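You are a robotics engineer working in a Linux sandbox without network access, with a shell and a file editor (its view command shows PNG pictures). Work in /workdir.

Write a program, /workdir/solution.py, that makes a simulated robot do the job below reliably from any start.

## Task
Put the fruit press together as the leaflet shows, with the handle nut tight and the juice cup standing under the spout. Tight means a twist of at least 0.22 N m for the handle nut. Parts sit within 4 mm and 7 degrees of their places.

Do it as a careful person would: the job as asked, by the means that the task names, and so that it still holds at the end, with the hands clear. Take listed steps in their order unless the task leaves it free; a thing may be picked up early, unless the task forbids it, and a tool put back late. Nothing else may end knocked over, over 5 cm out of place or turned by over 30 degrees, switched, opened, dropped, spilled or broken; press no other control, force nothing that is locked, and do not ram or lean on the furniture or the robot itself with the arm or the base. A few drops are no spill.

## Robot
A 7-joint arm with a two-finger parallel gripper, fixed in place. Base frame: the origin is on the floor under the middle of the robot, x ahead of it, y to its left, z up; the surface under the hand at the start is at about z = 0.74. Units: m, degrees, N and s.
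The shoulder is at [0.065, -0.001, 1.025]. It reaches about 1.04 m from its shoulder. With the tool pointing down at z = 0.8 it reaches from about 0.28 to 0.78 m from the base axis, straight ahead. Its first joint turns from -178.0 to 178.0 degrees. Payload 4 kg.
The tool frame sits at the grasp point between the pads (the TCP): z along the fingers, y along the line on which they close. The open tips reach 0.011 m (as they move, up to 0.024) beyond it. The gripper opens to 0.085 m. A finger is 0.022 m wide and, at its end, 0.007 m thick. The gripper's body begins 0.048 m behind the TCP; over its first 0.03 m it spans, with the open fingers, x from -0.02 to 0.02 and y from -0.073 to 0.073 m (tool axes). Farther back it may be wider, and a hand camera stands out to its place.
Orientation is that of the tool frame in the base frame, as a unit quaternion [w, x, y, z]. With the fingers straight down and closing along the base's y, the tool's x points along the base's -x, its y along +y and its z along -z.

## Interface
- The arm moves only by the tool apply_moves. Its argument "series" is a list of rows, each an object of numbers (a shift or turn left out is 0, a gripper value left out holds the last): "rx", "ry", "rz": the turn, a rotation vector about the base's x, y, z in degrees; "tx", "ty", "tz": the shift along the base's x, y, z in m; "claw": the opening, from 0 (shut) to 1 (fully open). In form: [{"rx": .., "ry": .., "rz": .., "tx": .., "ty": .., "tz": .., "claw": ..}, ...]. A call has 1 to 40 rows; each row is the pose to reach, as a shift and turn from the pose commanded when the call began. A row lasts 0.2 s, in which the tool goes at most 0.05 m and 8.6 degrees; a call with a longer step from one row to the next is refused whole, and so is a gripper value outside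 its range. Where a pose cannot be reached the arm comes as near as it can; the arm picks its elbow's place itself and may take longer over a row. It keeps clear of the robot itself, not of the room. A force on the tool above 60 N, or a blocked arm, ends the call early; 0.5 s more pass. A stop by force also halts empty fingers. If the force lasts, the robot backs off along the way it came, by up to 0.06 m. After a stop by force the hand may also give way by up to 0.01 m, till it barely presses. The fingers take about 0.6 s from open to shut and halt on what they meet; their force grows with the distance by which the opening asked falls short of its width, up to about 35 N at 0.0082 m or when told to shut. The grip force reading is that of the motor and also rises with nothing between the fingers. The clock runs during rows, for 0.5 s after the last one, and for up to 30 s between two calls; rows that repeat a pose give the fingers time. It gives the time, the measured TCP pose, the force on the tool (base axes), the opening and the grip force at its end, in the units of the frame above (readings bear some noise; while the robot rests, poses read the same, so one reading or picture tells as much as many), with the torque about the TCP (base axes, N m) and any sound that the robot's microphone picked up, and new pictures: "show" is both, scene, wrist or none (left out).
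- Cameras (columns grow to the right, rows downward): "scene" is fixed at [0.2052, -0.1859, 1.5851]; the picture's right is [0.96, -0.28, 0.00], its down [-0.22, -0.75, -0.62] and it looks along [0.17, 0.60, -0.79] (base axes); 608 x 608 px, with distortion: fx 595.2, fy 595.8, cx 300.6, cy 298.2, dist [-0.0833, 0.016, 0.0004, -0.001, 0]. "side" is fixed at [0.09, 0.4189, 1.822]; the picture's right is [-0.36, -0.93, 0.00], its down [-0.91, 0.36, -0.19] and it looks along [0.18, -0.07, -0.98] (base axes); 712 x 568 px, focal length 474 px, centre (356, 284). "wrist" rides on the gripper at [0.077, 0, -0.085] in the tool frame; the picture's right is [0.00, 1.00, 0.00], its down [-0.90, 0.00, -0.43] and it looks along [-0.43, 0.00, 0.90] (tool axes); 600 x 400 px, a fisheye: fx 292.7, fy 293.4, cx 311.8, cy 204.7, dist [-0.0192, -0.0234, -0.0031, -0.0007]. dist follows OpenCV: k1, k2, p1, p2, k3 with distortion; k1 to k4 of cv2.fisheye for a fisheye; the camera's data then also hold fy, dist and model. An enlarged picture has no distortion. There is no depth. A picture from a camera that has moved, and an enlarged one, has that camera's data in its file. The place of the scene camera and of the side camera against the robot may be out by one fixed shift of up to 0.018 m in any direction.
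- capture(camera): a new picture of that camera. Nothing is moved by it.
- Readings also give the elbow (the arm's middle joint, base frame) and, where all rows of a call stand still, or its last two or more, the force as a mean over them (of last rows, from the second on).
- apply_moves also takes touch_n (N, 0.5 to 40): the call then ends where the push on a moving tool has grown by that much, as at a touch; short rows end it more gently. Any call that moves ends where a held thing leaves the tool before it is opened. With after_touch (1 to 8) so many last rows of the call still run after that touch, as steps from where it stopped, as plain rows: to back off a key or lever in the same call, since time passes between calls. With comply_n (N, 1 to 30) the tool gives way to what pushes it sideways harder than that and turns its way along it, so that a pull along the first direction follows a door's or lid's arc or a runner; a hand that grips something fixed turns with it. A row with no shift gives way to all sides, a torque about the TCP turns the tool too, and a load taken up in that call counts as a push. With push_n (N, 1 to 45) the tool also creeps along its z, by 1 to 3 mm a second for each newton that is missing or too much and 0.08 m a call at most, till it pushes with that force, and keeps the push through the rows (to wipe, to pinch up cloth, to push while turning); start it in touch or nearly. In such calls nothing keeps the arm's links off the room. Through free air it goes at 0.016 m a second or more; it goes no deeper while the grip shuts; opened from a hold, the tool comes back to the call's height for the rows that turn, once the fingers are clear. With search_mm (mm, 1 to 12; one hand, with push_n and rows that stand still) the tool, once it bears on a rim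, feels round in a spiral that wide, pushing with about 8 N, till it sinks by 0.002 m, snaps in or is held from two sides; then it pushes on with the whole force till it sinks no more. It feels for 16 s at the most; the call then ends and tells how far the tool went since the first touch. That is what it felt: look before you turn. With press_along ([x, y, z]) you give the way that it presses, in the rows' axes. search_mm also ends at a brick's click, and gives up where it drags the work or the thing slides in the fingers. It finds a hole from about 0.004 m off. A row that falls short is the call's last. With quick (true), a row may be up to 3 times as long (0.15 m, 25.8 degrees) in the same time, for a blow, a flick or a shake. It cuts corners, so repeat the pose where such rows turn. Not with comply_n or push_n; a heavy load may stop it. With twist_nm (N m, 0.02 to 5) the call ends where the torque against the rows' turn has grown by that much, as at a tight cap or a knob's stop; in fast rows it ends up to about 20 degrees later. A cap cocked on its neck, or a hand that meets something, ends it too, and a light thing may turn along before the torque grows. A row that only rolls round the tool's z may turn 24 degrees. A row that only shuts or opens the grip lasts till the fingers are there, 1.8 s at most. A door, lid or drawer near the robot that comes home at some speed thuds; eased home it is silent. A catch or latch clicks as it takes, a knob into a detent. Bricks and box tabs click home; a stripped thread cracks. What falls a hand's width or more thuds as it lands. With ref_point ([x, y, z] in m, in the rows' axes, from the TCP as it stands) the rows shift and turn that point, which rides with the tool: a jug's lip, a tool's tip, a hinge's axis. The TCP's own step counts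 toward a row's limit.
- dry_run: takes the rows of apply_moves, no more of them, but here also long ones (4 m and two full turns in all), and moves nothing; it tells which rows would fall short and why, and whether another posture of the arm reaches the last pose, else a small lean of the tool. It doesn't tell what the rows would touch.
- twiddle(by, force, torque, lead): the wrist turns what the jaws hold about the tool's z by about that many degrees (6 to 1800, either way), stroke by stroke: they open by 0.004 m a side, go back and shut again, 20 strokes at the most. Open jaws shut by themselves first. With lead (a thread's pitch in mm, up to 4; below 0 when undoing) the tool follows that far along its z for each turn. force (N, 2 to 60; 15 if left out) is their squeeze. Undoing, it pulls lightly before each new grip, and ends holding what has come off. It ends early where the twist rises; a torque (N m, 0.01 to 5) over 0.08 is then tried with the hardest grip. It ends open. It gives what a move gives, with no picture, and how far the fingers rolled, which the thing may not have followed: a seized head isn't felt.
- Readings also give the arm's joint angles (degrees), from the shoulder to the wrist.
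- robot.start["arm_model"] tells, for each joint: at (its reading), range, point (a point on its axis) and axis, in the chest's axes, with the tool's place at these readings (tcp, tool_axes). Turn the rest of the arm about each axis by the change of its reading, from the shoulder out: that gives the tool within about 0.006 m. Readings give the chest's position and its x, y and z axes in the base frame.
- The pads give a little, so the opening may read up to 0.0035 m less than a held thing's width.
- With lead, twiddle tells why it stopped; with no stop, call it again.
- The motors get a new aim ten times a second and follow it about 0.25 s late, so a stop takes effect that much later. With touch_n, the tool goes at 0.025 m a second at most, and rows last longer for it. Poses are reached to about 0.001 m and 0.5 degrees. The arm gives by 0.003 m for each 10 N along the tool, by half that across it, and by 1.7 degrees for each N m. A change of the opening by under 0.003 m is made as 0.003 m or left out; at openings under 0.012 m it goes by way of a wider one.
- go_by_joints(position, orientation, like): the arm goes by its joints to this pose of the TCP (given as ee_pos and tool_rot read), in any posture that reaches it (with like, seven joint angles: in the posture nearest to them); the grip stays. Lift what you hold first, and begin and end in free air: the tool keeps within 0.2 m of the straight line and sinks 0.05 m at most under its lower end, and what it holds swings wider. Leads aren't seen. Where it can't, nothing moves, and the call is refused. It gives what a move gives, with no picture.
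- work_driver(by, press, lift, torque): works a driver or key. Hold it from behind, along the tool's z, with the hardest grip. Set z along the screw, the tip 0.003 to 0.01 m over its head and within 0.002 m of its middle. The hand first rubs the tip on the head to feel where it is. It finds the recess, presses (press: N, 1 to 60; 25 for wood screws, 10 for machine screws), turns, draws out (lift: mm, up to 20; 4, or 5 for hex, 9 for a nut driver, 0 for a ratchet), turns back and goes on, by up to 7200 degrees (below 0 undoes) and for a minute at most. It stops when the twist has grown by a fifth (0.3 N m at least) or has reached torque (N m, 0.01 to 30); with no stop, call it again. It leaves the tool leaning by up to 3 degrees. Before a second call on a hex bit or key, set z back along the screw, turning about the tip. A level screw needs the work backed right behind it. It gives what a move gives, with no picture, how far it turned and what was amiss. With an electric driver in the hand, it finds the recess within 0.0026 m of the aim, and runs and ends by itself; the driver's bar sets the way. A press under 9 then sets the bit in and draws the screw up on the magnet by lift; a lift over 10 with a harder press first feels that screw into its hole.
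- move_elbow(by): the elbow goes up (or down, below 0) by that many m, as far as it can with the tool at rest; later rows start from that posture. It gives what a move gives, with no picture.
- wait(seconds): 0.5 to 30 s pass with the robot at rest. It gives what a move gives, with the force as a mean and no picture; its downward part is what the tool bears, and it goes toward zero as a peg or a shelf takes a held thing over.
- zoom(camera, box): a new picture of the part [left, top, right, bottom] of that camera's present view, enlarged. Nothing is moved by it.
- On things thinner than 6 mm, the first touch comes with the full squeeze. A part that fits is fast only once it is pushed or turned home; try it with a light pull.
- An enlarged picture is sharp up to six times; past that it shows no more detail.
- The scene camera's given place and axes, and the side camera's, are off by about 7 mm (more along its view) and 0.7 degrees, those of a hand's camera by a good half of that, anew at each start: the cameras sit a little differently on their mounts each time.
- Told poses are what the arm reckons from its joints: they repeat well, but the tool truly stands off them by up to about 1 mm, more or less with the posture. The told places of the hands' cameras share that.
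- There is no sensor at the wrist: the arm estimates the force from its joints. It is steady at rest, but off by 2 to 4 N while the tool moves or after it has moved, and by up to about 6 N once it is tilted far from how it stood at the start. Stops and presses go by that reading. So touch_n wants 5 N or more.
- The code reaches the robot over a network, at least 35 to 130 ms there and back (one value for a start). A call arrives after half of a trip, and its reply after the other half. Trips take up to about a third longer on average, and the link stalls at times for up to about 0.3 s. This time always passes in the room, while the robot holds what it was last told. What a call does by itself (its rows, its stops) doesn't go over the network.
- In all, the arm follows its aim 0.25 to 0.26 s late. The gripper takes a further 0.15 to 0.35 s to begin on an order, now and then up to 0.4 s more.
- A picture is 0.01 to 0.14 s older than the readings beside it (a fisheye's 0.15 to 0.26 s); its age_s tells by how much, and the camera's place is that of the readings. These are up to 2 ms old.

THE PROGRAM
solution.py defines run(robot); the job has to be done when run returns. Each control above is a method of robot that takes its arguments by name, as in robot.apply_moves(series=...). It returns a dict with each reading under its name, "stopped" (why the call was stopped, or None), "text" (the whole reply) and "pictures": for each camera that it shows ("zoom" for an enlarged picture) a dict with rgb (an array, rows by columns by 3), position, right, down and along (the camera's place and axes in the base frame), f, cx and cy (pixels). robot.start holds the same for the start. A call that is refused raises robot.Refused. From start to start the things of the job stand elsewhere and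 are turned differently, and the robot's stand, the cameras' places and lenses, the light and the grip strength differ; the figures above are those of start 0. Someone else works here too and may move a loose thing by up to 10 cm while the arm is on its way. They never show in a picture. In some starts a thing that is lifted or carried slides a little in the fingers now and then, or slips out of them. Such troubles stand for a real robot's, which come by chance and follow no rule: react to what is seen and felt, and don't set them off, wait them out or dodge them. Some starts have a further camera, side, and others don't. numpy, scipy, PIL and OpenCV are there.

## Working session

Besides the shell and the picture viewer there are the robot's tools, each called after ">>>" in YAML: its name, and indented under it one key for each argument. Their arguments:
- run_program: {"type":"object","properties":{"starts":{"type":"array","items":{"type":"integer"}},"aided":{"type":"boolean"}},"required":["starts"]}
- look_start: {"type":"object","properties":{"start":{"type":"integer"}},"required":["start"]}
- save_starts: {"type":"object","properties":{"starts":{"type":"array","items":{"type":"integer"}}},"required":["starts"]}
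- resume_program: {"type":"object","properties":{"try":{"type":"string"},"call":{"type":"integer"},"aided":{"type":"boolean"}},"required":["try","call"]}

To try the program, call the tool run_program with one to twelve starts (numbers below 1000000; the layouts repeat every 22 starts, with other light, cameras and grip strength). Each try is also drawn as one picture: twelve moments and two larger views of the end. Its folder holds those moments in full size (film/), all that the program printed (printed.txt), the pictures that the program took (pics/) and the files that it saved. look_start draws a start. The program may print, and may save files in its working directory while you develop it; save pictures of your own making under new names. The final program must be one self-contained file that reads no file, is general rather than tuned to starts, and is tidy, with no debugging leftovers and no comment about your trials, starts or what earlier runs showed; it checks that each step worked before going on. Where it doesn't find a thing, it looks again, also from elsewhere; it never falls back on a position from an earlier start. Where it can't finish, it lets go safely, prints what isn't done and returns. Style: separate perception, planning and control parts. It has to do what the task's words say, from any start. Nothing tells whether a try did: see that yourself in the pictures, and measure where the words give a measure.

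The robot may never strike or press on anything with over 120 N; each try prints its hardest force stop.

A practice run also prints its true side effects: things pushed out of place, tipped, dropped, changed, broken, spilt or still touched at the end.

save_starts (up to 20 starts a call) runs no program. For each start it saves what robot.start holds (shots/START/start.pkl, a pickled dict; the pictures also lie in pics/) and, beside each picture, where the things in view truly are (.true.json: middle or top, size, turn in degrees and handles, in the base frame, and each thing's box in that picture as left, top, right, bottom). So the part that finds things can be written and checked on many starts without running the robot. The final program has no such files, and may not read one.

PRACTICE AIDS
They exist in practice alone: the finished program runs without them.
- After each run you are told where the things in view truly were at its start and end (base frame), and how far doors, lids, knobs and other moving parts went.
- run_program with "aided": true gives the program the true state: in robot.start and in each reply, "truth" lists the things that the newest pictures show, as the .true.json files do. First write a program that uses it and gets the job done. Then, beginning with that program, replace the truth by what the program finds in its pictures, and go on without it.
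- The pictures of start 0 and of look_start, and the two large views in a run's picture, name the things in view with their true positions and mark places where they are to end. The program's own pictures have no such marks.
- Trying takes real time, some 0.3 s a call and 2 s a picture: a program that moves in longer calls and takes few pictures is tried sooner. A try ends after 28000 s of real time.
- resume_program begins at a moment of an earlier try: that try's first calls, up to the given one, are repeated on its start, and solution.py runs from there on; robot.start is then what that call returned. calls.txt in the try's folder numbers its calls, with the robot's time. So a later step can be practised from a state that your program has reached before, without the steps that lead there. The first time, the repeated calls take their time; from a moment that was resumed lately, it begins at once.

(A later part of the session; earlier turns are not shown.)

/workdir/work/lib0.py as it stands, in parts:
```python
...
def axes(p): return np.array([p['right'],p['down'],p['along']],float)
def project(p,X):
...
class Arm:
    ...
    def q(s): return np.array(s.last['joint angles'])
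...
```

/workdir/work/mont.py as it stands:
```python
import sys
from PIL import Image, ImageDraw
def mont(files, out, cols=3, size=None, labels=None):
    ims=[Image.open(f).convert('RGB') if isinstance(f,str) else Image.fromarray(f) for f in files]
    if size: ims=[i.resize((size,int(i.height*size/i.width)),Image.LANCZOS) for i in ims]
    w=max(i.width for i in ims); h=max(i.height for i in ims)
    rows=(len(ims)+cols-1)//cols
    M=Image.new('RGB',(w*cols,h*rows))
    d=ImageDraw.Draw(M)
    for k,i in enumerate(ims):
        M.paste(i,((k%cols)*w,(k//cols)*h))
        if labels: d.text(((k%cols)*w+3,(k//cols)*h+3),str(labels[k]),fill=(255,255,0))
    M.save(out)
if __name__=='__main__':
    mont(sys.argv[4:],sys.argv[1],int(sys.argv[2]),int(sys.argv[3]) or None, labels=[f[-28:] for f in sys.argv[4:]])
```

View /workdir/work/m.png

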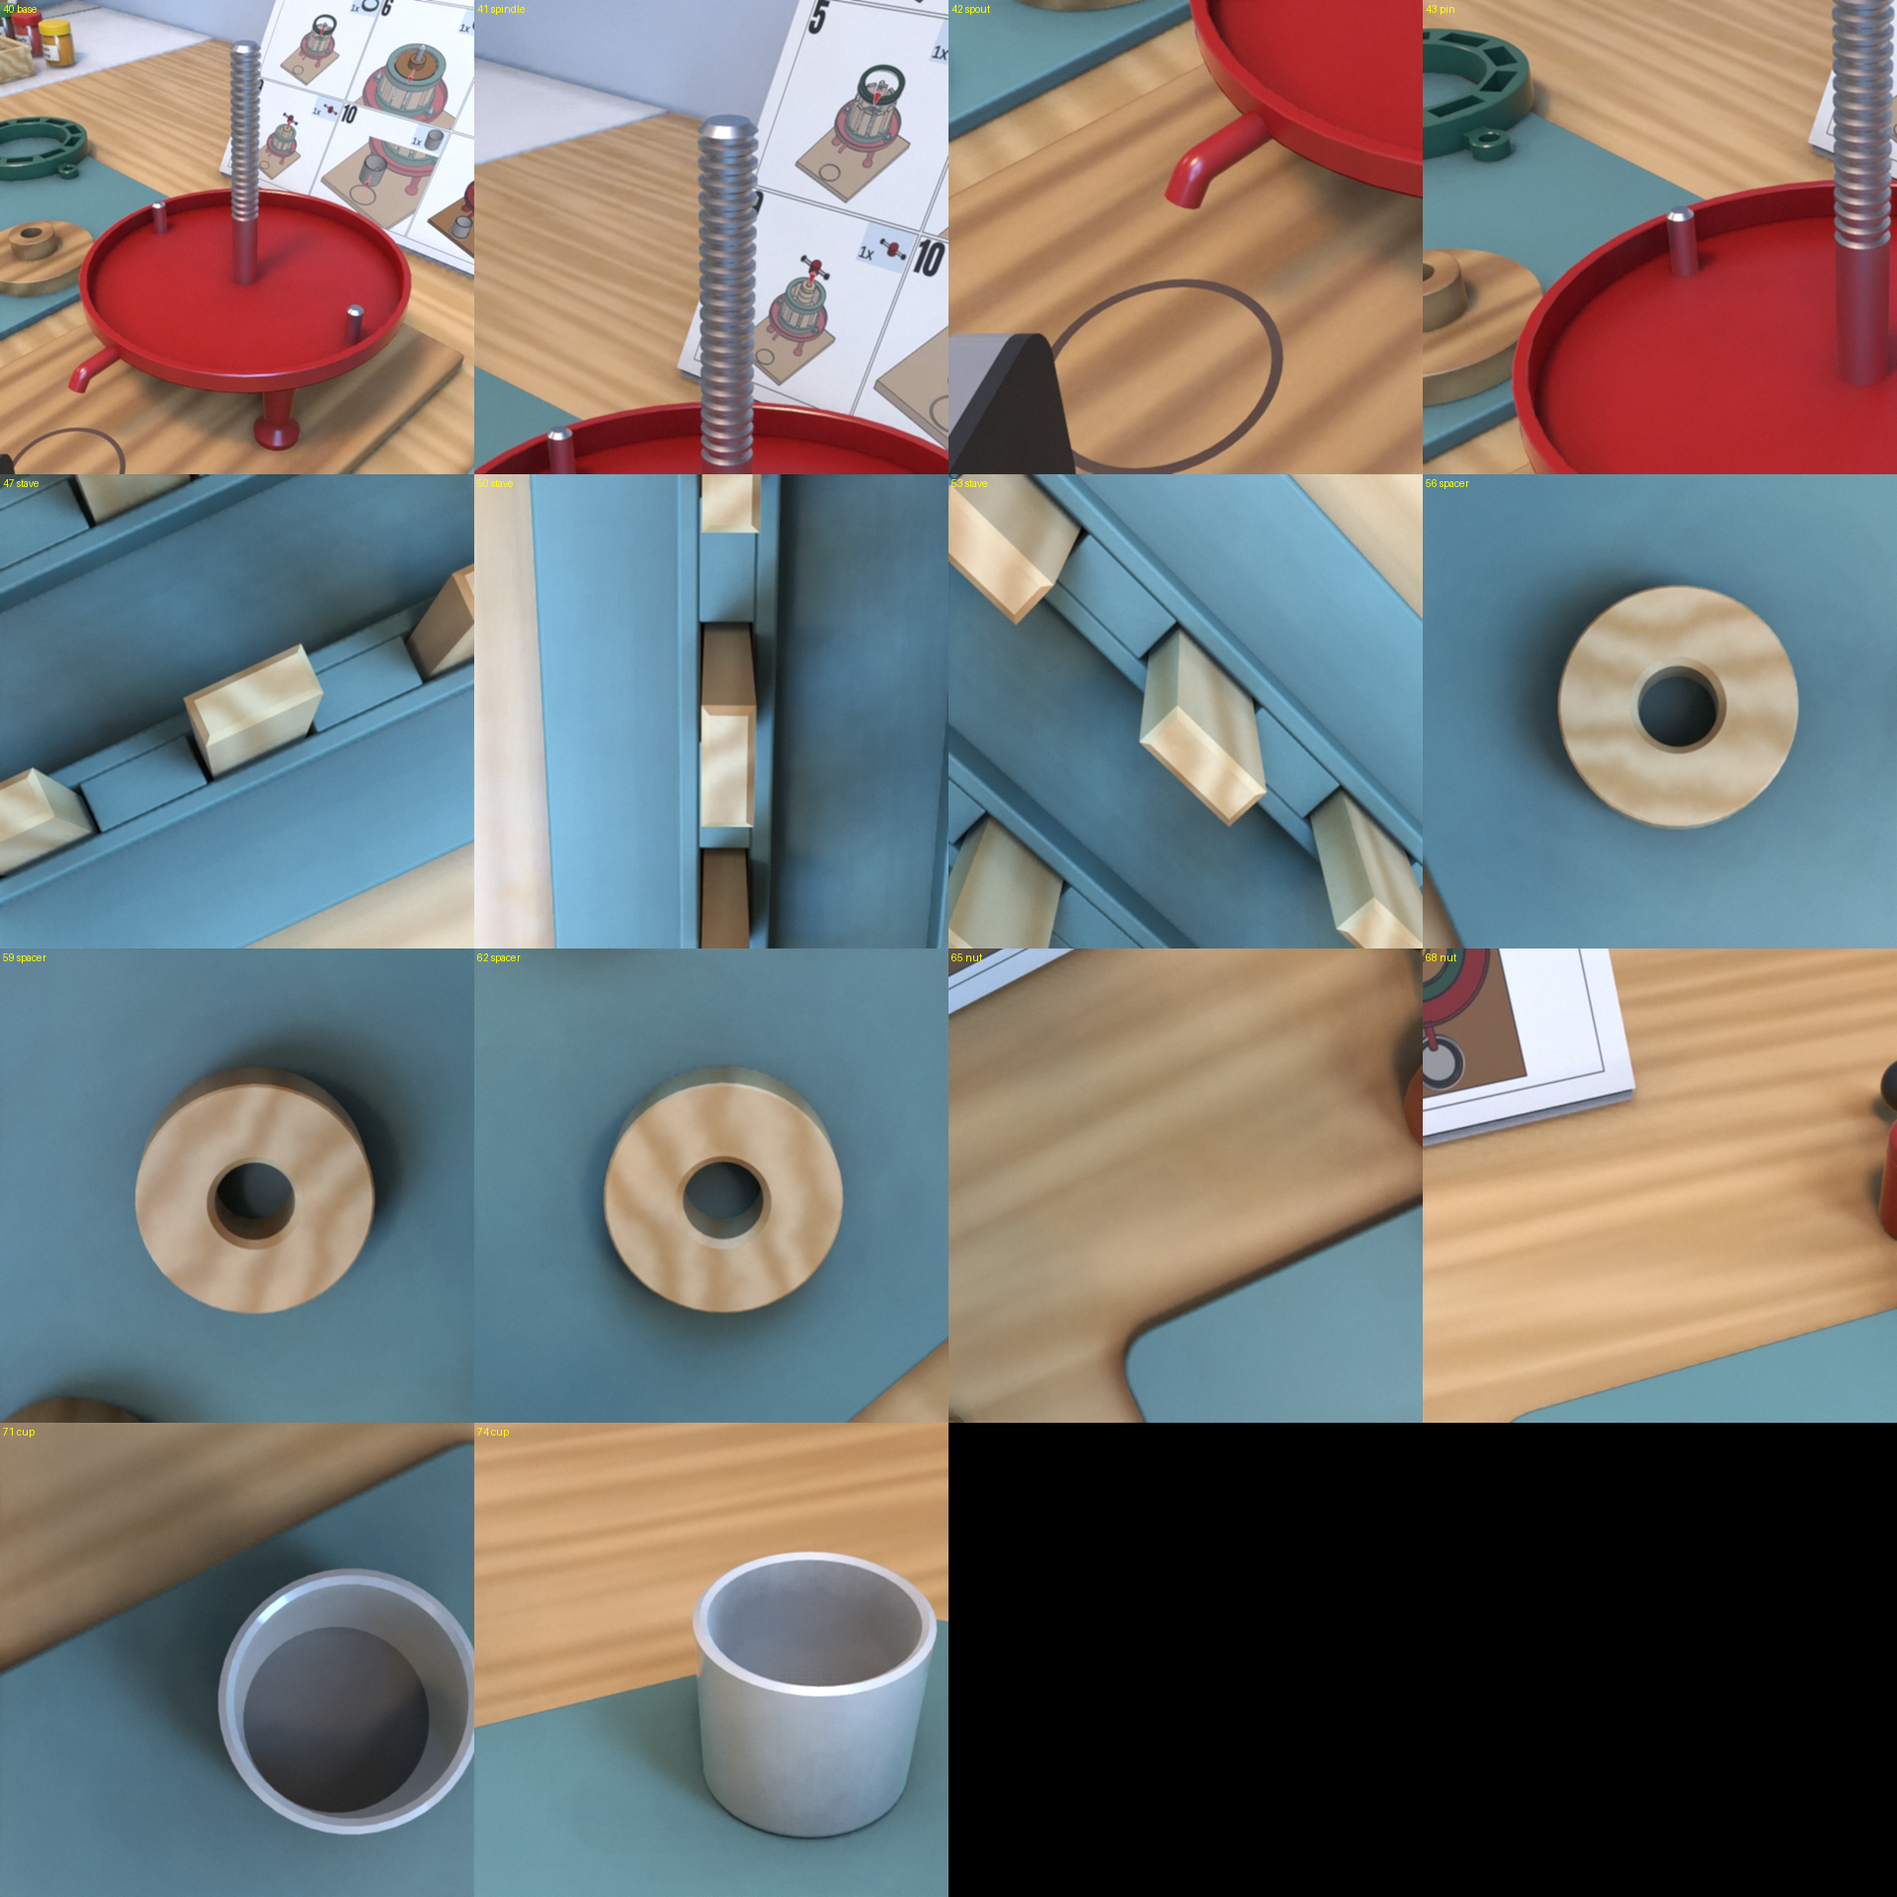

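```bash
cd /workdir; cat > work/meas.py <<'EOF'
"""offline geometry survey"""
import sys,pickle,numpy as np,cv2
sys.path.insert(0,'/workdir/work')
from lib0 import *
from scipy.optimize import least_squares
from mont import mont
def load(run): return pickle.load(open(f'/workdir/runs/{run}/log.pkl','rb'))
def pic(e): return list(e['reply']['pictures'].values())[0]
def corr(p,h):
    A=axes(p); q=dict(p); q['position']=p['position']+A.T@h[:3]
    A2=cv2.Rodrigues(np.array(h[3:],float))[0].T@A
    q['right'],q['down'],q['along']=A2; return q
def ray(p,u):
    u=np.atleast_2d(u); d=np.c_[(u[:,0]-p['cx'])/p['f'],(u[:,1]-p['cy'])/p['f'],np.ones(len(u))]@axes(p)
    return d/np.linalg.norm(d,axis=1)[:,None]
def lab(p):
    if 'lab' not in p: p['lab']=cv2.GaussianBlur(cv2.cvtColor(p['rgb'].astype(np.float32)/255,cv2.COLOR_RGB2Lab),(0,0),0.8)
    return p['lab']
def circ(c,r,a0=0,a1=360,n=72):
    a=np.radians(np.linspace(a0,a1,n,endpoint=(a1-a0<360)))
    return np.c_[c[0]+r*np.cos(a),c[1]+r*np.sin(a),np.full(n,c[2])],np.c_[-np.sin(a),np.cos(a),0*a]
def seg(a,b,n=12):
    a=np.array(a,float);b=np.array(b,float);t=(np.arange(n)+.5)/n
    return a+t[:,None]*(b-a),np.tile((b-a)/np.linalg.norm(b-a),(n,1))
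def sil(c,r,z0,z1,eye,n=10):
    d=eye[:2]-np.array(c[:2]); az=np.arctan2(d[1],d[0]); D=np.linalg.norm(d); w=np.arccos(min(r/D,1))
    return [seg([c[0]+r*np.cos(az+s*w),c[1]+r*np.sin(az+s*w),z0],[c[0]+r*np.cos(az+s*w),c[1]+r*np.sin(az+s*w),z1],n) for s in(1,-1)]
def cat(E): return np.vstack([e[0] for e in E]),np.vstack([e[1] for e in E])
def fit(model,x0,free,pics,h0=None,hfree=False,reaches=(8,5,3,2,2),out=None,size=600,cols=3):
    """model(x,eye)->(P,T) world"""
    x=dict(x0); h=np.zeros(6) if h0 is None else np.array(h0)
    for reach in reaches:
        M=[]
        for p in pics:
            L=lab(p); c=corr(p,h); P,T=model(x,c['position'])
            u=project(c,P); t=project(c,P+1e-4*T)-u; t/=np.linalg.norm(t,axis=1)[:,None]+1e-12; n=np.c_[-t[:,1],t[:,0]]
            s=np.arange(-reach-1,reach+1.01,.25)
            G=0
            for k in(-1.5,0,1.5):
                uv=(u+k*t)[:,None]+s[None,:,None]*n[:,None]
                G=G+cv2.remap(L,uv[...,0].astype('f4'),uv[...,1].astype('f4'),cv2.INTER_CUBIC)/3
            g=np.linalg.norm(G[:,4:]-G[:,:-4],axis=2); ss=s[2:-2]
            pk=(g[:,1:-1]>g[:,:-2])&(g[:,1:-1]>=g[:,2:]); gg=g[:,1:-1]*pk*np.exp(-.5*(ss[1:-1]/reach)**2)
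            j=gg.argmax(1); ok=(gg.max(1)>1.0)&(u>8).all(1)&(u<592).all(1)
            M.append((p,c['position'],ok,u+ss[1:-1][j][:,None]*n,n))
        def res(v):
            y=dict(x); y.update(zip(free,v)); hh=v[len(free):] if hfree else h; r=[]
            for p,eye,ok,m,n in M:
                r.append(((project(corr(p,hh),model(y,eye)[0])-m)*n).sum(1)[ok])
            if hfree: r.append(hh/np.array([.004]*3+[.008]*3))
            return np.concatenate(r)
        v0=np.r_[[x[k] for k in free],h if hfree else []]
        o=least_squares(res,v0,loss='cauchy',f_scale=max(.5,reach/4),x_scale=1e-3,diff_step=None,max_nfev=15)
        x.update(zip(free,o.x)); h=o.x[len(free):] if hfree else h
    print('med',np.median(np.abs(o.fun)).round(2),{k:round(x[k]*1000,2) for k in free},(h*1000).round(2) if hfree else '')
    if out:
        I=[]
        for p in pics:
            c=corr(p,h); im=cv2.resize(p['rgb'],(size,size),interpolation=cv2.INTER_CUBIC)
            for u in (project(c,model(x,c['position'])[0])+.5)*size/600-.5:
                if np.abs(u).max()<3000: cv2.circle(im,(int(u[0]*8),int(u[1]*8)),6,(255,255,0),-1,cv2.LINE_AA,3)
            I.append(im)
        mont(I,out,cols)
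    return x,h
def tri(obs,h):
    A=np.zeros((3,3));b=np.zeros(3)
    for p,u in obs:
        c=corr(p,h); d=ray(c,u)[0]; Q=np.eye(3)-np.outer(d,d); A+=Q; b+=Q@c['position']
    return np.linalg.solve(A,b)
def onz(p,u,z,h):
    c=corr(p,h); d=ray(c,u); return c['position']+d*((z-c['position'][2])/d[:,2])[:,None]
EOF
cat > work/m1.py <<'EOF'
from meas import *
L=load('005_start2')
# SIFT bundle for the hand-eye first
I=[i for i,e in enumerate(L) if e['tag']=='base']; print(I)
def base(x,eye):
    c=np.array([x['x'],x['y']]); u=np.array([np.cos(x['a']),np.sin(x['a'])]); v=np.array([-u[1],u[0]])
    az=np.degrees(np.arctan2(eye[1]-c[1],eye[0]-c[0]))
    E=[circ([*c,x['zr']],x['ro'],az+90,az+270,60),circ([*c,x['zr']],x['ri'],az-90,az+90,60),circ([*c,x['zs']],x['rs'],n=20)]
    for s in(1,-1): E.append(circ([*(c+s*u*x['pin']),x['zp']],x['rp'],n=10))
    E.append(circ([*(c-v*x['mk']),x['zb']],x['rm'],n=30))
    return cat(E)
x=dict(x=.461,y=.464,a=np.radians(-45),zr=.822,ro=.091,ri=.088,zs=.938,rs=.005,pin=.076,zp=.832,rp=.002,mk=.12,zb=.752,rm=.03)
P=[pic(L[i]) for i in I]
fit(base,x,['x','y','zr','ro','ri'],P,hfree=True,reaches=(20,10,6,4,3,2),out='/workdir/work/m.png',size=480,cols=4)
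EOF
cd work; python3 m1.py
```

```text
[4, 10, 16, 22, 28, 34, 40]
med 0.26 {'x': np.float64(462.07), 'y': np.float64(463.38), 'zr': np.float64(822.45), 'ro': np.float64(92.09), 'ri': np.float64(91.87)} [-2.86 -0.23  9.23  0.09 -1.58  0.77]
```

View /workdir/work/m.png

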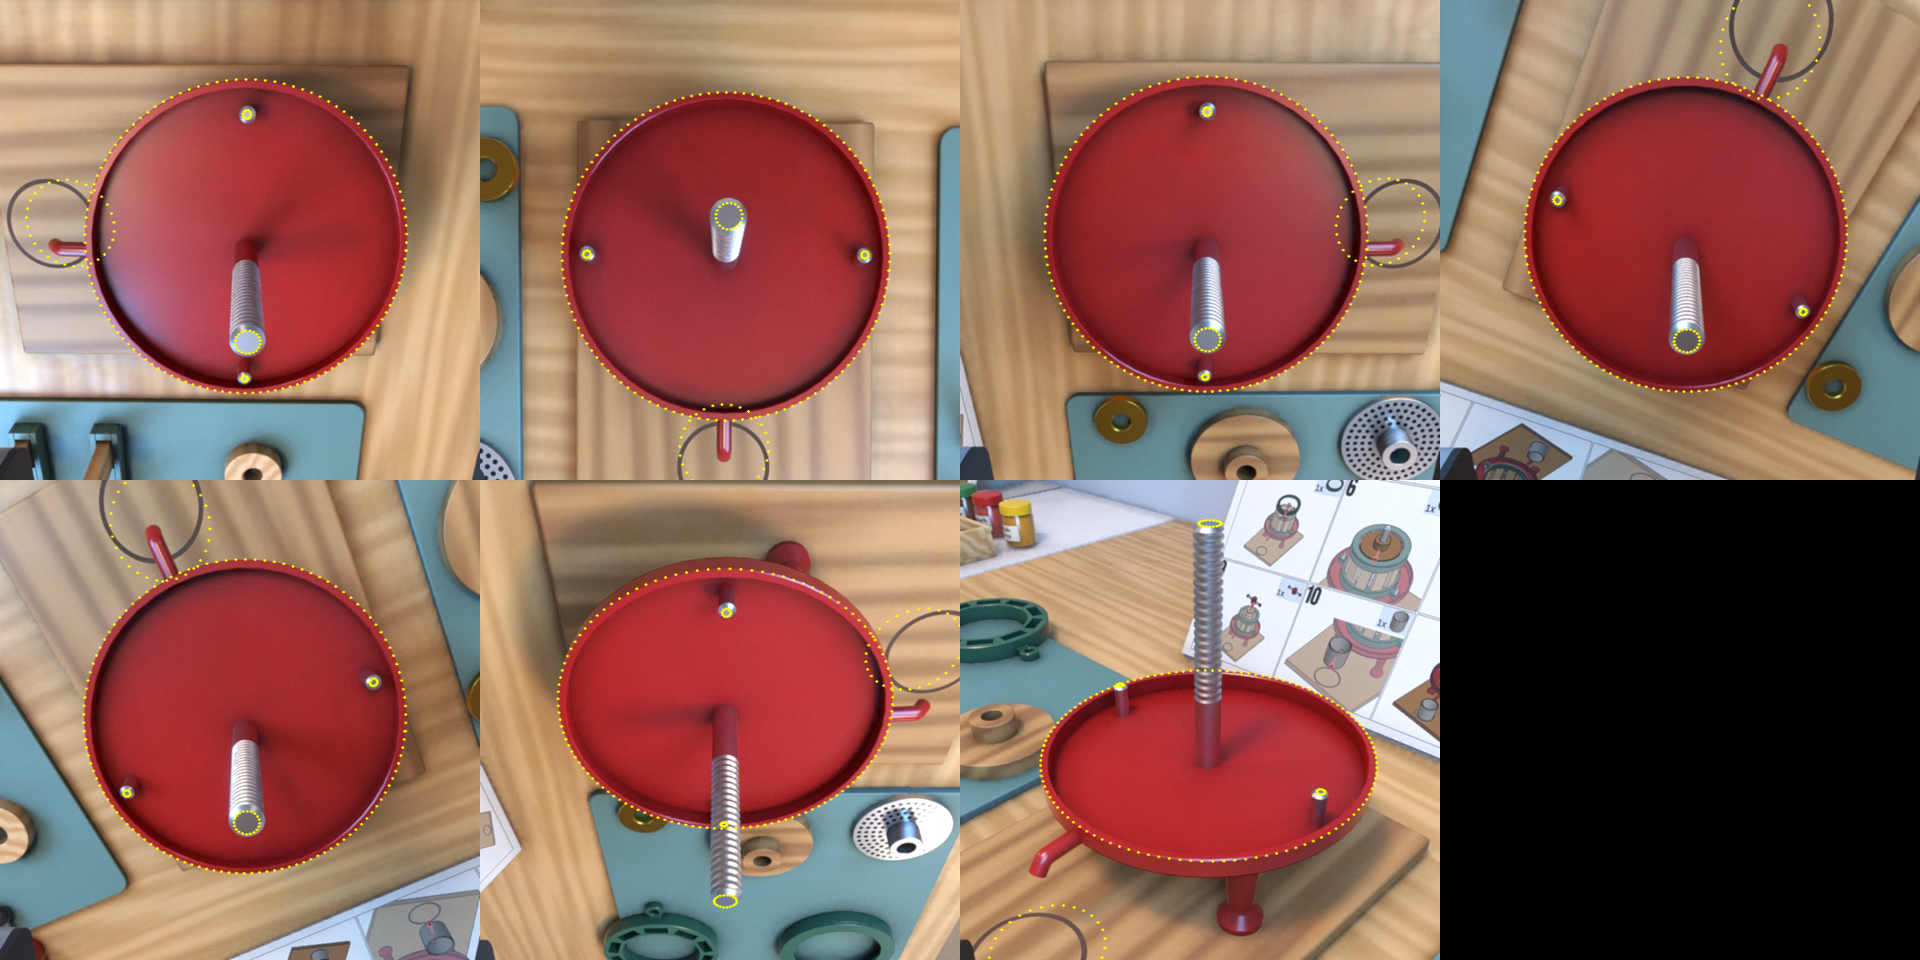

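```bash
cd /workdir/work; sed -i 's/k:round(x\[k\]\*1000,2)/k:round(float(x[k])*1000,2)/' meas.py; cat > m1.py <<'EOF'
from meas import *
L=load('005_start2')
I=[i for i,e in enumerate(L) if e['tag'] in('base','spindle','spout','pin')]
def base(x,eye):
    c=np.array([x['x'],x['y']]); u=np.array([np.cos(x['a']),np.sin(x['a'])]); v=np.array([-u[1],u[0]])
    az=np.degrees(np.arctan2(eye[1]-c[1],eye[0]-c[0]))
    E=[circ([*c,x['zr']],x['ro'],az+100,az+260,60),circ([*c,x['zr']],x['ri'],az-80,az+80,60),circ([*c,x['zs']],x['rs'],n=20)]
    for s in(1,-1): E.append(circ([*(c+s*u*x['pin']),x['zp']],x['rp'],n=10))
    E.append(circ([*(c-v*x['mk']),x['zb']],x['rm'],n=30));E.append(circ([*(c-v*x['mk']),x['zb']],x['rm2'],n=30))
    return cat(E)
x=dict(x=.46207,y=.46338,a=np.radians(-45),zr=.8224,ro=.092,ri=.088,zs=.938,rs=.005,pin=.076,zp=.832,rp=.002,mk=.132,zb=.752,rm=.0305,rm2=.0285)
h=np.array([-2.86,-0.23,9.23,0.09,-1.58,0.77])/1000
P=[pic(L[i]) for i in I]
x,h=fit(base,x,['x','y','a','mk'],P,h,hfree=True,reaches=(12,6,4))
x,h=fit(base,x,list(x),P,h,hfree=True,reaches=(6,4,3,2,2))
pickle.dump((x,h),open('base.pkl','wb'))
def more(y,eye):
    c=np.array([x['x'],x['y']]); u=np.array([np.cos(x['a']),np.sin(x['a'])]); v=np.array([-u[1],u[0]])
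    az=np.degrees(np.arctan2(eye[1]-c[1],eye[0]-c[0]))
    E=[base(x,eye),circ([*c,y['zf']],x['ri'],az+110,az+250,40),circ([*c,y['zu']],x['ro'],az-70,az+70,40)]
    E+=sil(c,y['rsp'],.815,.84,eye)+sil(c,y['rth'],.85,.93,eye)
    for s in(1,-1): E+=sil(c+s*u*x['pin'],y['rpin'],.818,.828,eye,5)
    return cat(E)
y=dict(zf=.812,zu=.808,rsp=.007,rth=.007,rpin=.0035)
fit(more,y,list(y),[pic(L[i]) for i in (34,37,36,40,41,43)],h,reaches=(8,5,3,2),out='m.png')
EOF
python3 m1.py
```

```text
med 0.57 {'x': 462.08, 'y': 463.36, 'a': -790.94, 'mk': 132.54} [-2.81  0.02  9.35  1.36 -2.    2.41]
med 0.29 {'x': 462.07, 'y': 463.3, 'a': -791.44, 'zr': 822.45, 'ro': 92.75, 'ri': 88.55, 'zs': 938.64, 'rs': 5.01, 'pin': 76.62, 'zp': 832.63, 'rp': 2.49, 'mk': 132.8, 'zb': 753.73, 'rm': 31.11, 'rm2': 28.24} [-2.77  0.08  6.98  0.39 -2.2   2.16]
med 0.5 {'zf': 811.5, 'zu': 812.38, 'rsp': 7.07, 'rth': 7.23, 'rpin': 4.17} 
```

View /workdir/work/m.png

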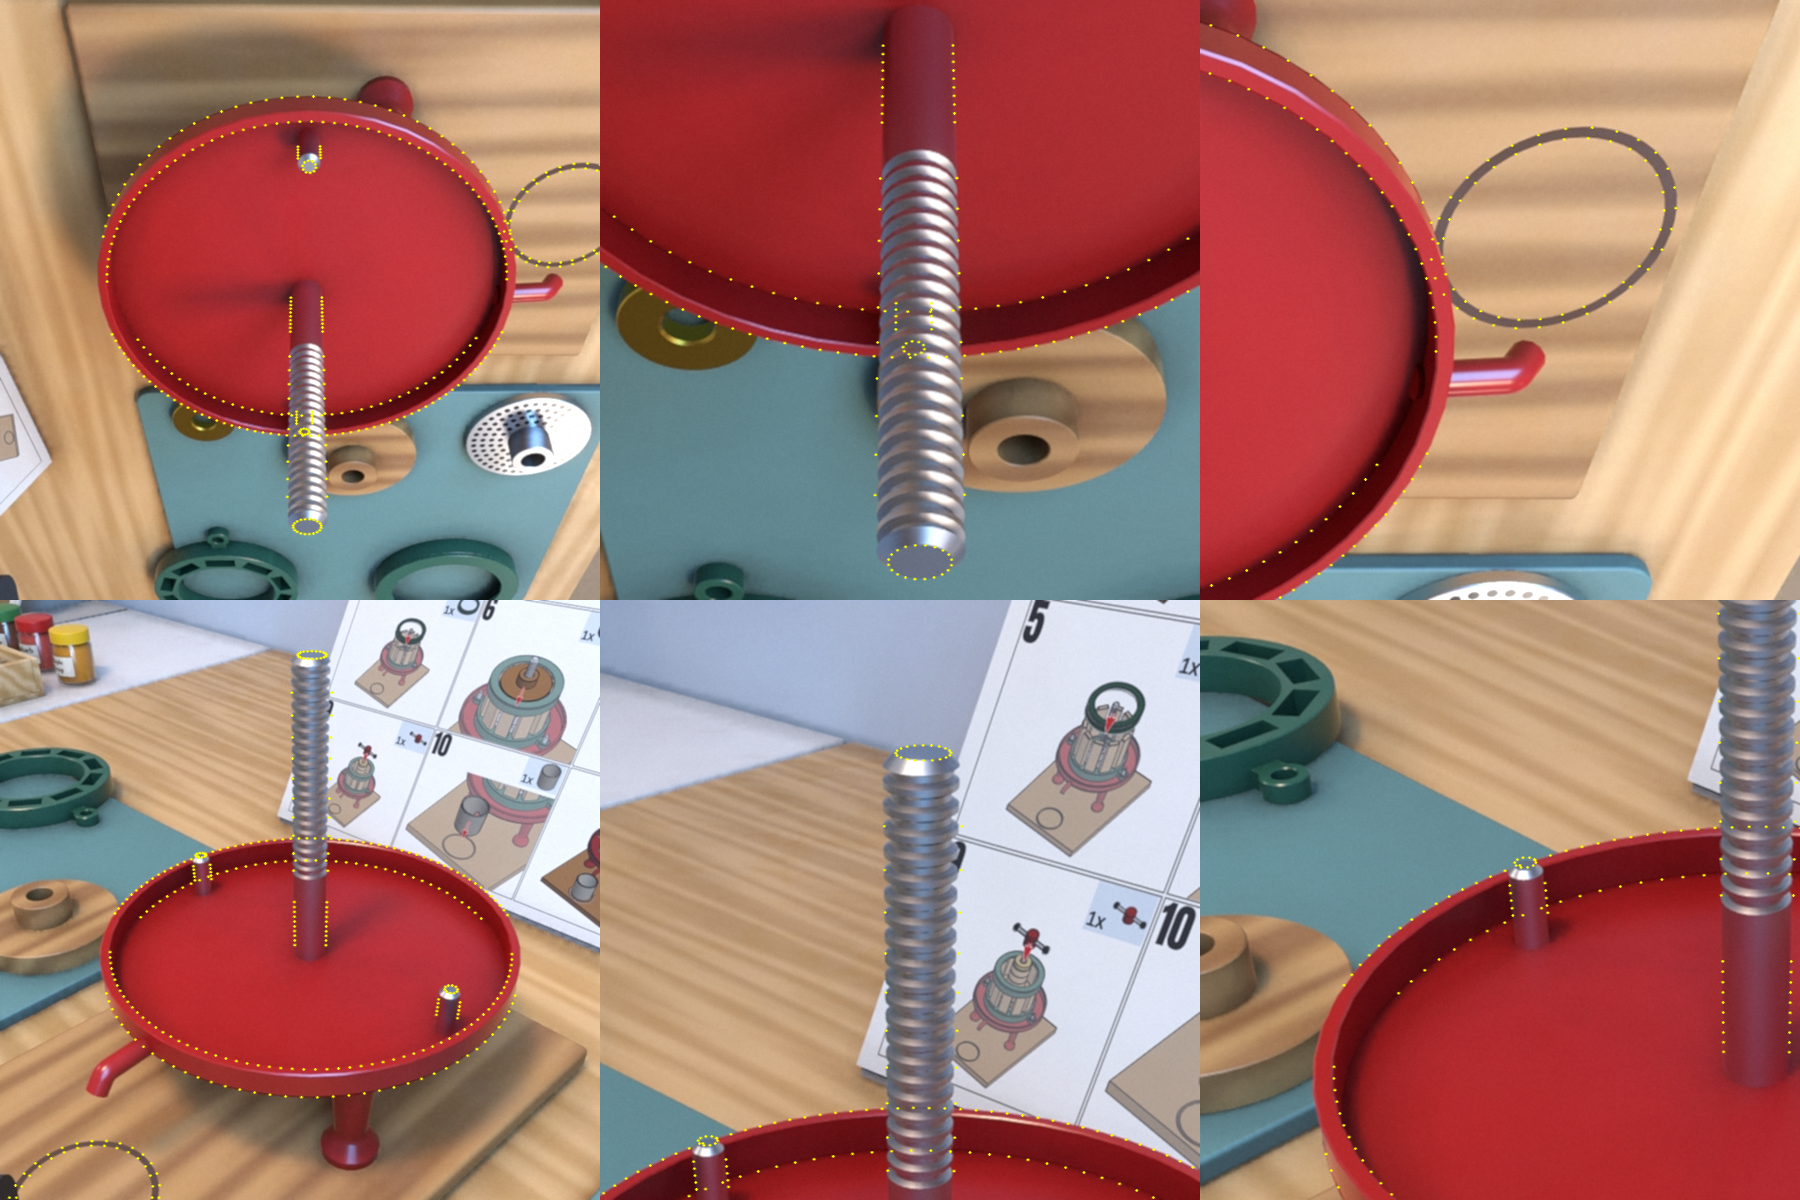

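```bash
cd /workdir/work; cat > m2.py <<'EOF'
from meas import *
exec(open('m1.py').read().split('h=np.array')[0])
x,h=pickle.load(open('base.pkl','rb'))
x.update(pin=.076,ro=.092,ri=.088,mk=.132)
P=[pic(L[i]) for i in I if i<40]
x,h=fit(base,x,['x','y','a','zr','zs','rs','zp','rp','zb','rm','rm2','mk','ri'],P,h,hfree=True,reaches=(4,3,2,2))
pickle.dump((x,h),open('base2.pkl','wb'))
print('spout tip',tri([(pic(L[42]),(297,255)),(pic(L[36]),(330,352))],h)-[x['x'],x['y'],0])
L4=load('004_start2')
def sel(tag): return [pic(e) for e in L4+L if e['tag'].split()[-1:]==[tag]]
def C(x): return np.array([x['x'],x['y']])
def AZ(x,eye): return np.degrees(np.arctan2(eye[1]-x['y'],eye[0]-x['x']))
def ring(x,eye):
    c=C(x); E=[circ([*c,x['z']],x['ro']),circ([*c,x['z']],x['ri'])]
    for k in range(10):
        a=x['a']+k*np.pi/5; u=np.array([np.cos(a),np.sin(a),0]); v=np.array([-u[1],u[0],0]); o=np.r_[c,x['z']]
        q=[o+u*r+v*w for r,w in((x['s0'],-x['w']),(x['s1'],-x['w']),(x['s1'],x['w']),(x['s0'],x['w']))]
        E+=[seg(q[i],q[(i+1)%4],(3,6)[i%2]) for i in range(4)]
    for s in(1,-1):
        m=c+s*x['lug']*np.array([np.cos(x['a']),np.sin(x['a'])]); a0=np.degrees(x['a'])+(0 if s>0 else 180)
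        E+=[circ([*m,x['zl']],x['lo'],a0-100,a0+100,14),circ([*m,x['zl']],x['li'],n=14)]
    return cat(E)
y=dict(x=.236,y=.786,z=.764,a=np.radians(-44),ro=.0655,ri=.044,s0=.049,s1=.061,w=.013,lug=.076,zl=.756,lo=.009,li=.005)
P=sel('ring'); print(len(P))
y,_=fit(ring,y,['x','y','z','a'],P,h,reaches=(10,6,4))
y,_=fit(ring,y,list(y),P,h,reaches=(5,4,3,2),out='m.png',cols=4,size=480)
def hoop(x,eye): c=C(x); return cat([circ([*c,x['z']],x['ro']),circ([*c,x['z']],x['ri'])])
y=dict(x=.101,y=.645,z=.765,ro=.063,ri=.048)
y,_=fit(hoop,y,list(y),sel('hoop'),h,reaches=(8,5,4,3,2))
def disc(x,eye):
    c=C(x); az=AZ(x,eye); return cat([circ([*c,x['z']],x['ro']),circ([*c,x['zh']],x['rh'],n=36),circ([*c,x['zh']],x['ri'],n=24)])
y=dict(x=.225,y=.482,z=.751,ro=.042,zh=.772,rh=.0135,ri=.008)
y,_=fit(disc,y,list(y),sel('disc'),h,reaches=(10,6,4,3,2),out='m2.png',cols=4,size=480)
y=dict(x=.3,y=.578,z=.762,ro=.0445,zh=.776,rh=.016,ri=.008)
y,_=fit(disc,y,list(y),sel('plate'),h,reaches=(14,10,6,4,3,2),out='m3.png',cols=4,size=480)
mont(['m.png','m2.png','m3.png'],'m.png',1)
EOF
python3 m2.py
```

```text
med 0.27 {'x': 462.08, 'y': 463.31, 'a': -789.74, 'zr': 822.49, 'zs': 937.63, 'rs': 4.98, 'zp': 832.63, 'rp': 2.47, 'zb': 754.21, 'rm': 30.89, 'rm2': 28.03, 'mk': 131.75, 'ri': 87.88} [-2.98 -0.42  9.57  0.12 -1.4   0.81]
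spout tip [-0.08134109 -0.08200943  0.80404475]
4
med 1.47 {'x': 236.8, 'y': 786.49, 'z': 762.1, 'a': -756.92} 
med 0.44 {'x': 236.68, 'y': 786.16, 'z': 764.51, 'a': -757.55, 'ro': 63.74, 'ri': 43.45, 's0': 46.53, 's1': 57.44, 'w': 12.44, 'lug': 76.0, 'zl': 756.03, 'lo': 9.11, 'li': 4.89} 
med 0.85 {'x': 101.71, 'y': 644.95, 'z': 764.93, 'ro': 62.59, 'ri': 47.61} 
med 0.71 {'x': 225.37, 'y': 482.66, 'z': 753.25, 'ro': 41.83, 'zh': 771.57, 'rh': 13.91, 'ri': 8.02} 
med 0.51 {'x': 301.07, 'y': 577.8, 'z': 760.95, 'ro': 44.4, 'zh': 775.91, 'rh': 16.96, 'ri': 7.94} 
```

View /workdir/work/m.png

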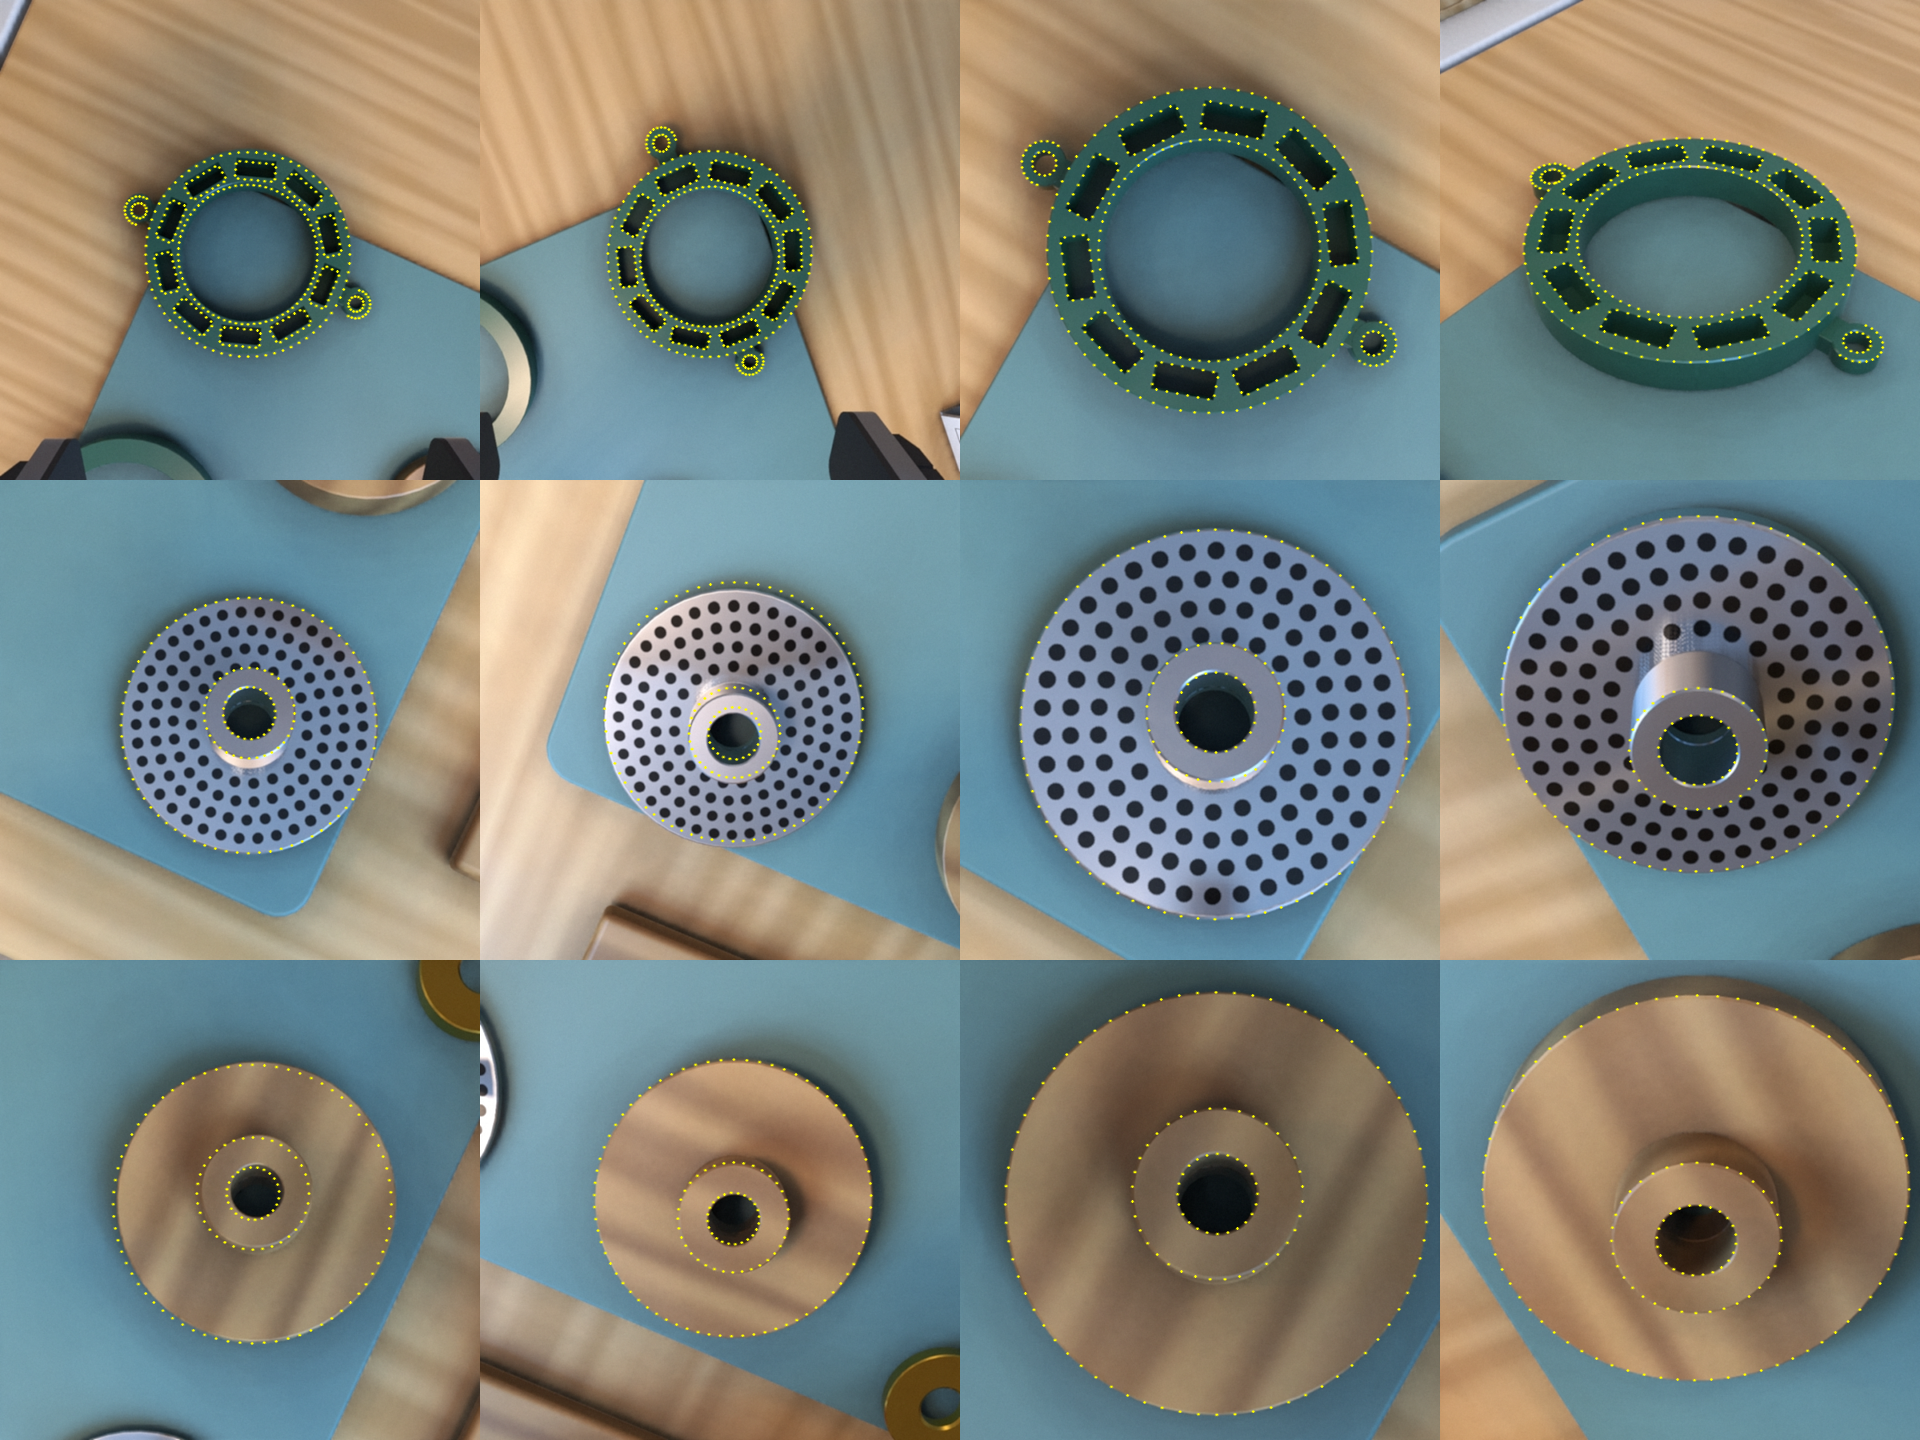

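```bash
cd /workdir/work; cat > m3.py <<'EOF'
from meas import *
L=load('005_start2'); x,h=pickle.load(open('base2.pkl','rb'))
src=open('m2.py').read()
exec(src[src.index('def C(x)'):src.index('y=dict(x=.236')])
exec(src[src.index('def hoop'):src.index('y=dict(x=.101')])
exec(src[src.index('def disc'):src.index('y=dict(x=.225')])
def sel(tag): return [pic(e) for e in L if e['tag']==tag]
y=dict(x=.2367,y=.7862,z=.764,a=-.757,ro=.0637,ri=.0435,s0=.0465,s1=.0575,w=.0125,lug=.076,zl=.756,lo=.009,li=.005)
fit(ring,y,list(y),sel('ring'),h,reaches=(5,4,3,2))
y=dict(x=.101,y=.645,z=.765,ro=.063,ri=.048); fit(hoop,y,list(y),sel('hoop'),h,reaches=(8,5,4,3,2))
y=dict(x=.225,y=.482,z=.753,ro=.042,zh=.772,rh=.0135,ri=.008); fit(disc,y,list(y),sel('disc'),h,reaches=(10,6,4,3,2))
y=dict(x=.3,y=.578,z=.761,ro=.0445,zh=.776,rh=.017,ri=.008); fit(disc,y,list(y),sel('plate'),h,reaches=(10,6,4,3,2))
def stave(x,eye):
    E=[];u=np.array([np.cos(x['a']),np.sin(x['a']),0]); v=np.array([-u[1],u[0],0])
    for z,w,t in((x['z'],x['w']-x['c'],x['t']-x['c']),(x['z2'],x['w'],x['t'])):
        o=np.r_[C(x),z]; q=[o+u*a*w+v*b*t for a,b in((-1,-1),(1,-1),(1,1),(-1,1))]
        E+=[seg(q[i],q[(i+1)%4],(16,6)[i%2]) for i in range(4)]
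    return cat(E)
y=dict(x=.505,y=.169,z=.823,z2=.8215,a=-.785,w=.012,t=.005,c=.0015)
y,_=fit(stave,y,['x','y','a'],sel('stave'),h,reaches=(10,6,4)); fit(stave,y,list(y),sel('stave'),h,reaches=(4,3,2),out='m1.png',size=400,cols=5)
def spacer(x,eye): c=C(x); return cat([circ([*c,x['z']],x['ro']),circ([*c,x['z']],x['rc'],n=30),circ([*c,x['z2']],x['ri'],n=30)])
y=dict(x=.612,y=.323,z=.764,z2=.7625,ro=.0235,ri=.008,rc=.0095)
y,_=fit(spacer,y,['x','y'],sel('spacer'),h,reaches=(10,6,4)); fit(spacer,y,list(y),sel('spacer'),h,reaches=(4,3,2))
P=sel('washer'); print(len(P),[onz(p,(300,300),.754,h).round(3) for p in P])
P=sel('cup'); c=tri([(P[0],(443,352)),(P[1],(430,254))],h); print(c)
def cup(x,eye):
    c=C(x); az=AZ(x,eye); E=[circ([*c,x['z']],x['ro']),circ([*c,x['z']],x['ri'])]
    if eye[2]<.95: E+=[circ([*c,x['z0']],x['r0'],az-70,az+70,40)]+sil(c,x['r0'],.755,.785,eye)
    return cat(E)
y=dict(x=c[0],y=c[1],z=c[2],ro=.026,ri=.023,z0=.748,r0=.026)
fit(cup,y,list(y),P,h,reaches=(14,10,6,4,3,2),out='m2.png',size=400,cols=5)
mont([p['rgb'] for p in sel('washer')+sel('hoop')],'m3.png',5,400)
mont(['m1.png','m2.png','m3.png'],'m.png',1)
EOF
python3 m3.py
```

```text
med 0.27 {'x': 236.63, 'y': 786.22, 'z': 764.42, 'a': -757.41, 'ro': 63.72, 'ri': 43.45, 's0': 46.51, 's1': 57.46, 'w': 12.46, 'lug': 75.99, 'zl': 755.97, 'lo': 9.15, 'li': 4.89} 
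med 0.49 {'x': 101.86, 'y': 645.1, 'z': 764.58, 'ro': 62.7, 'ri': 47.71} 
med 0.26 {'x': 225.2, 'y': 482.78, 'z': 753.9, 'ro': 41.97, 'zh': 771.89, 'rh': 14.02, 'ri': 7.93} 
med 0.25 {'x': 301.02, 'y': 577.78, 'z': 761.01, 'ro': 44.39, 'zh': 775.98, 'rh': 16.98, 'ri': 7.93} 
med 1.08 {'x': 505.25, 'y': 168.8, 'a': -791.14} 
med 0.46 {'x': 505.19, 'y': 168.72, 'z': 822.82, 'z2': 821.26, 'a': -794.47, 'w': 12.06, 't': 5.14, 'c': 1.52} 
med 0.62 {'x': 613.3, 'y': 322.79} 
med 0.44 {'x': 613.34, 'y': 322.82, 'z': 763.69, 'z2': 762.73, 'ro': 23.53, 'ri': 7.92, 'rc': 9.47} 
3 [array([[0.383, 0.666, 0.754]]), array([[0.384, 0.661, 0.754]]), array([[0.382, 0.662, 0.754]])]
[0.74302495 0.23854719 0.79040773]
med 0.29 {'x': 742.95, 'y': 238.37, 'z': 791.62, 'ro': 26.02, 'ri': 22.91, 'z0': 748.0, 'r0': 26.0} 
```

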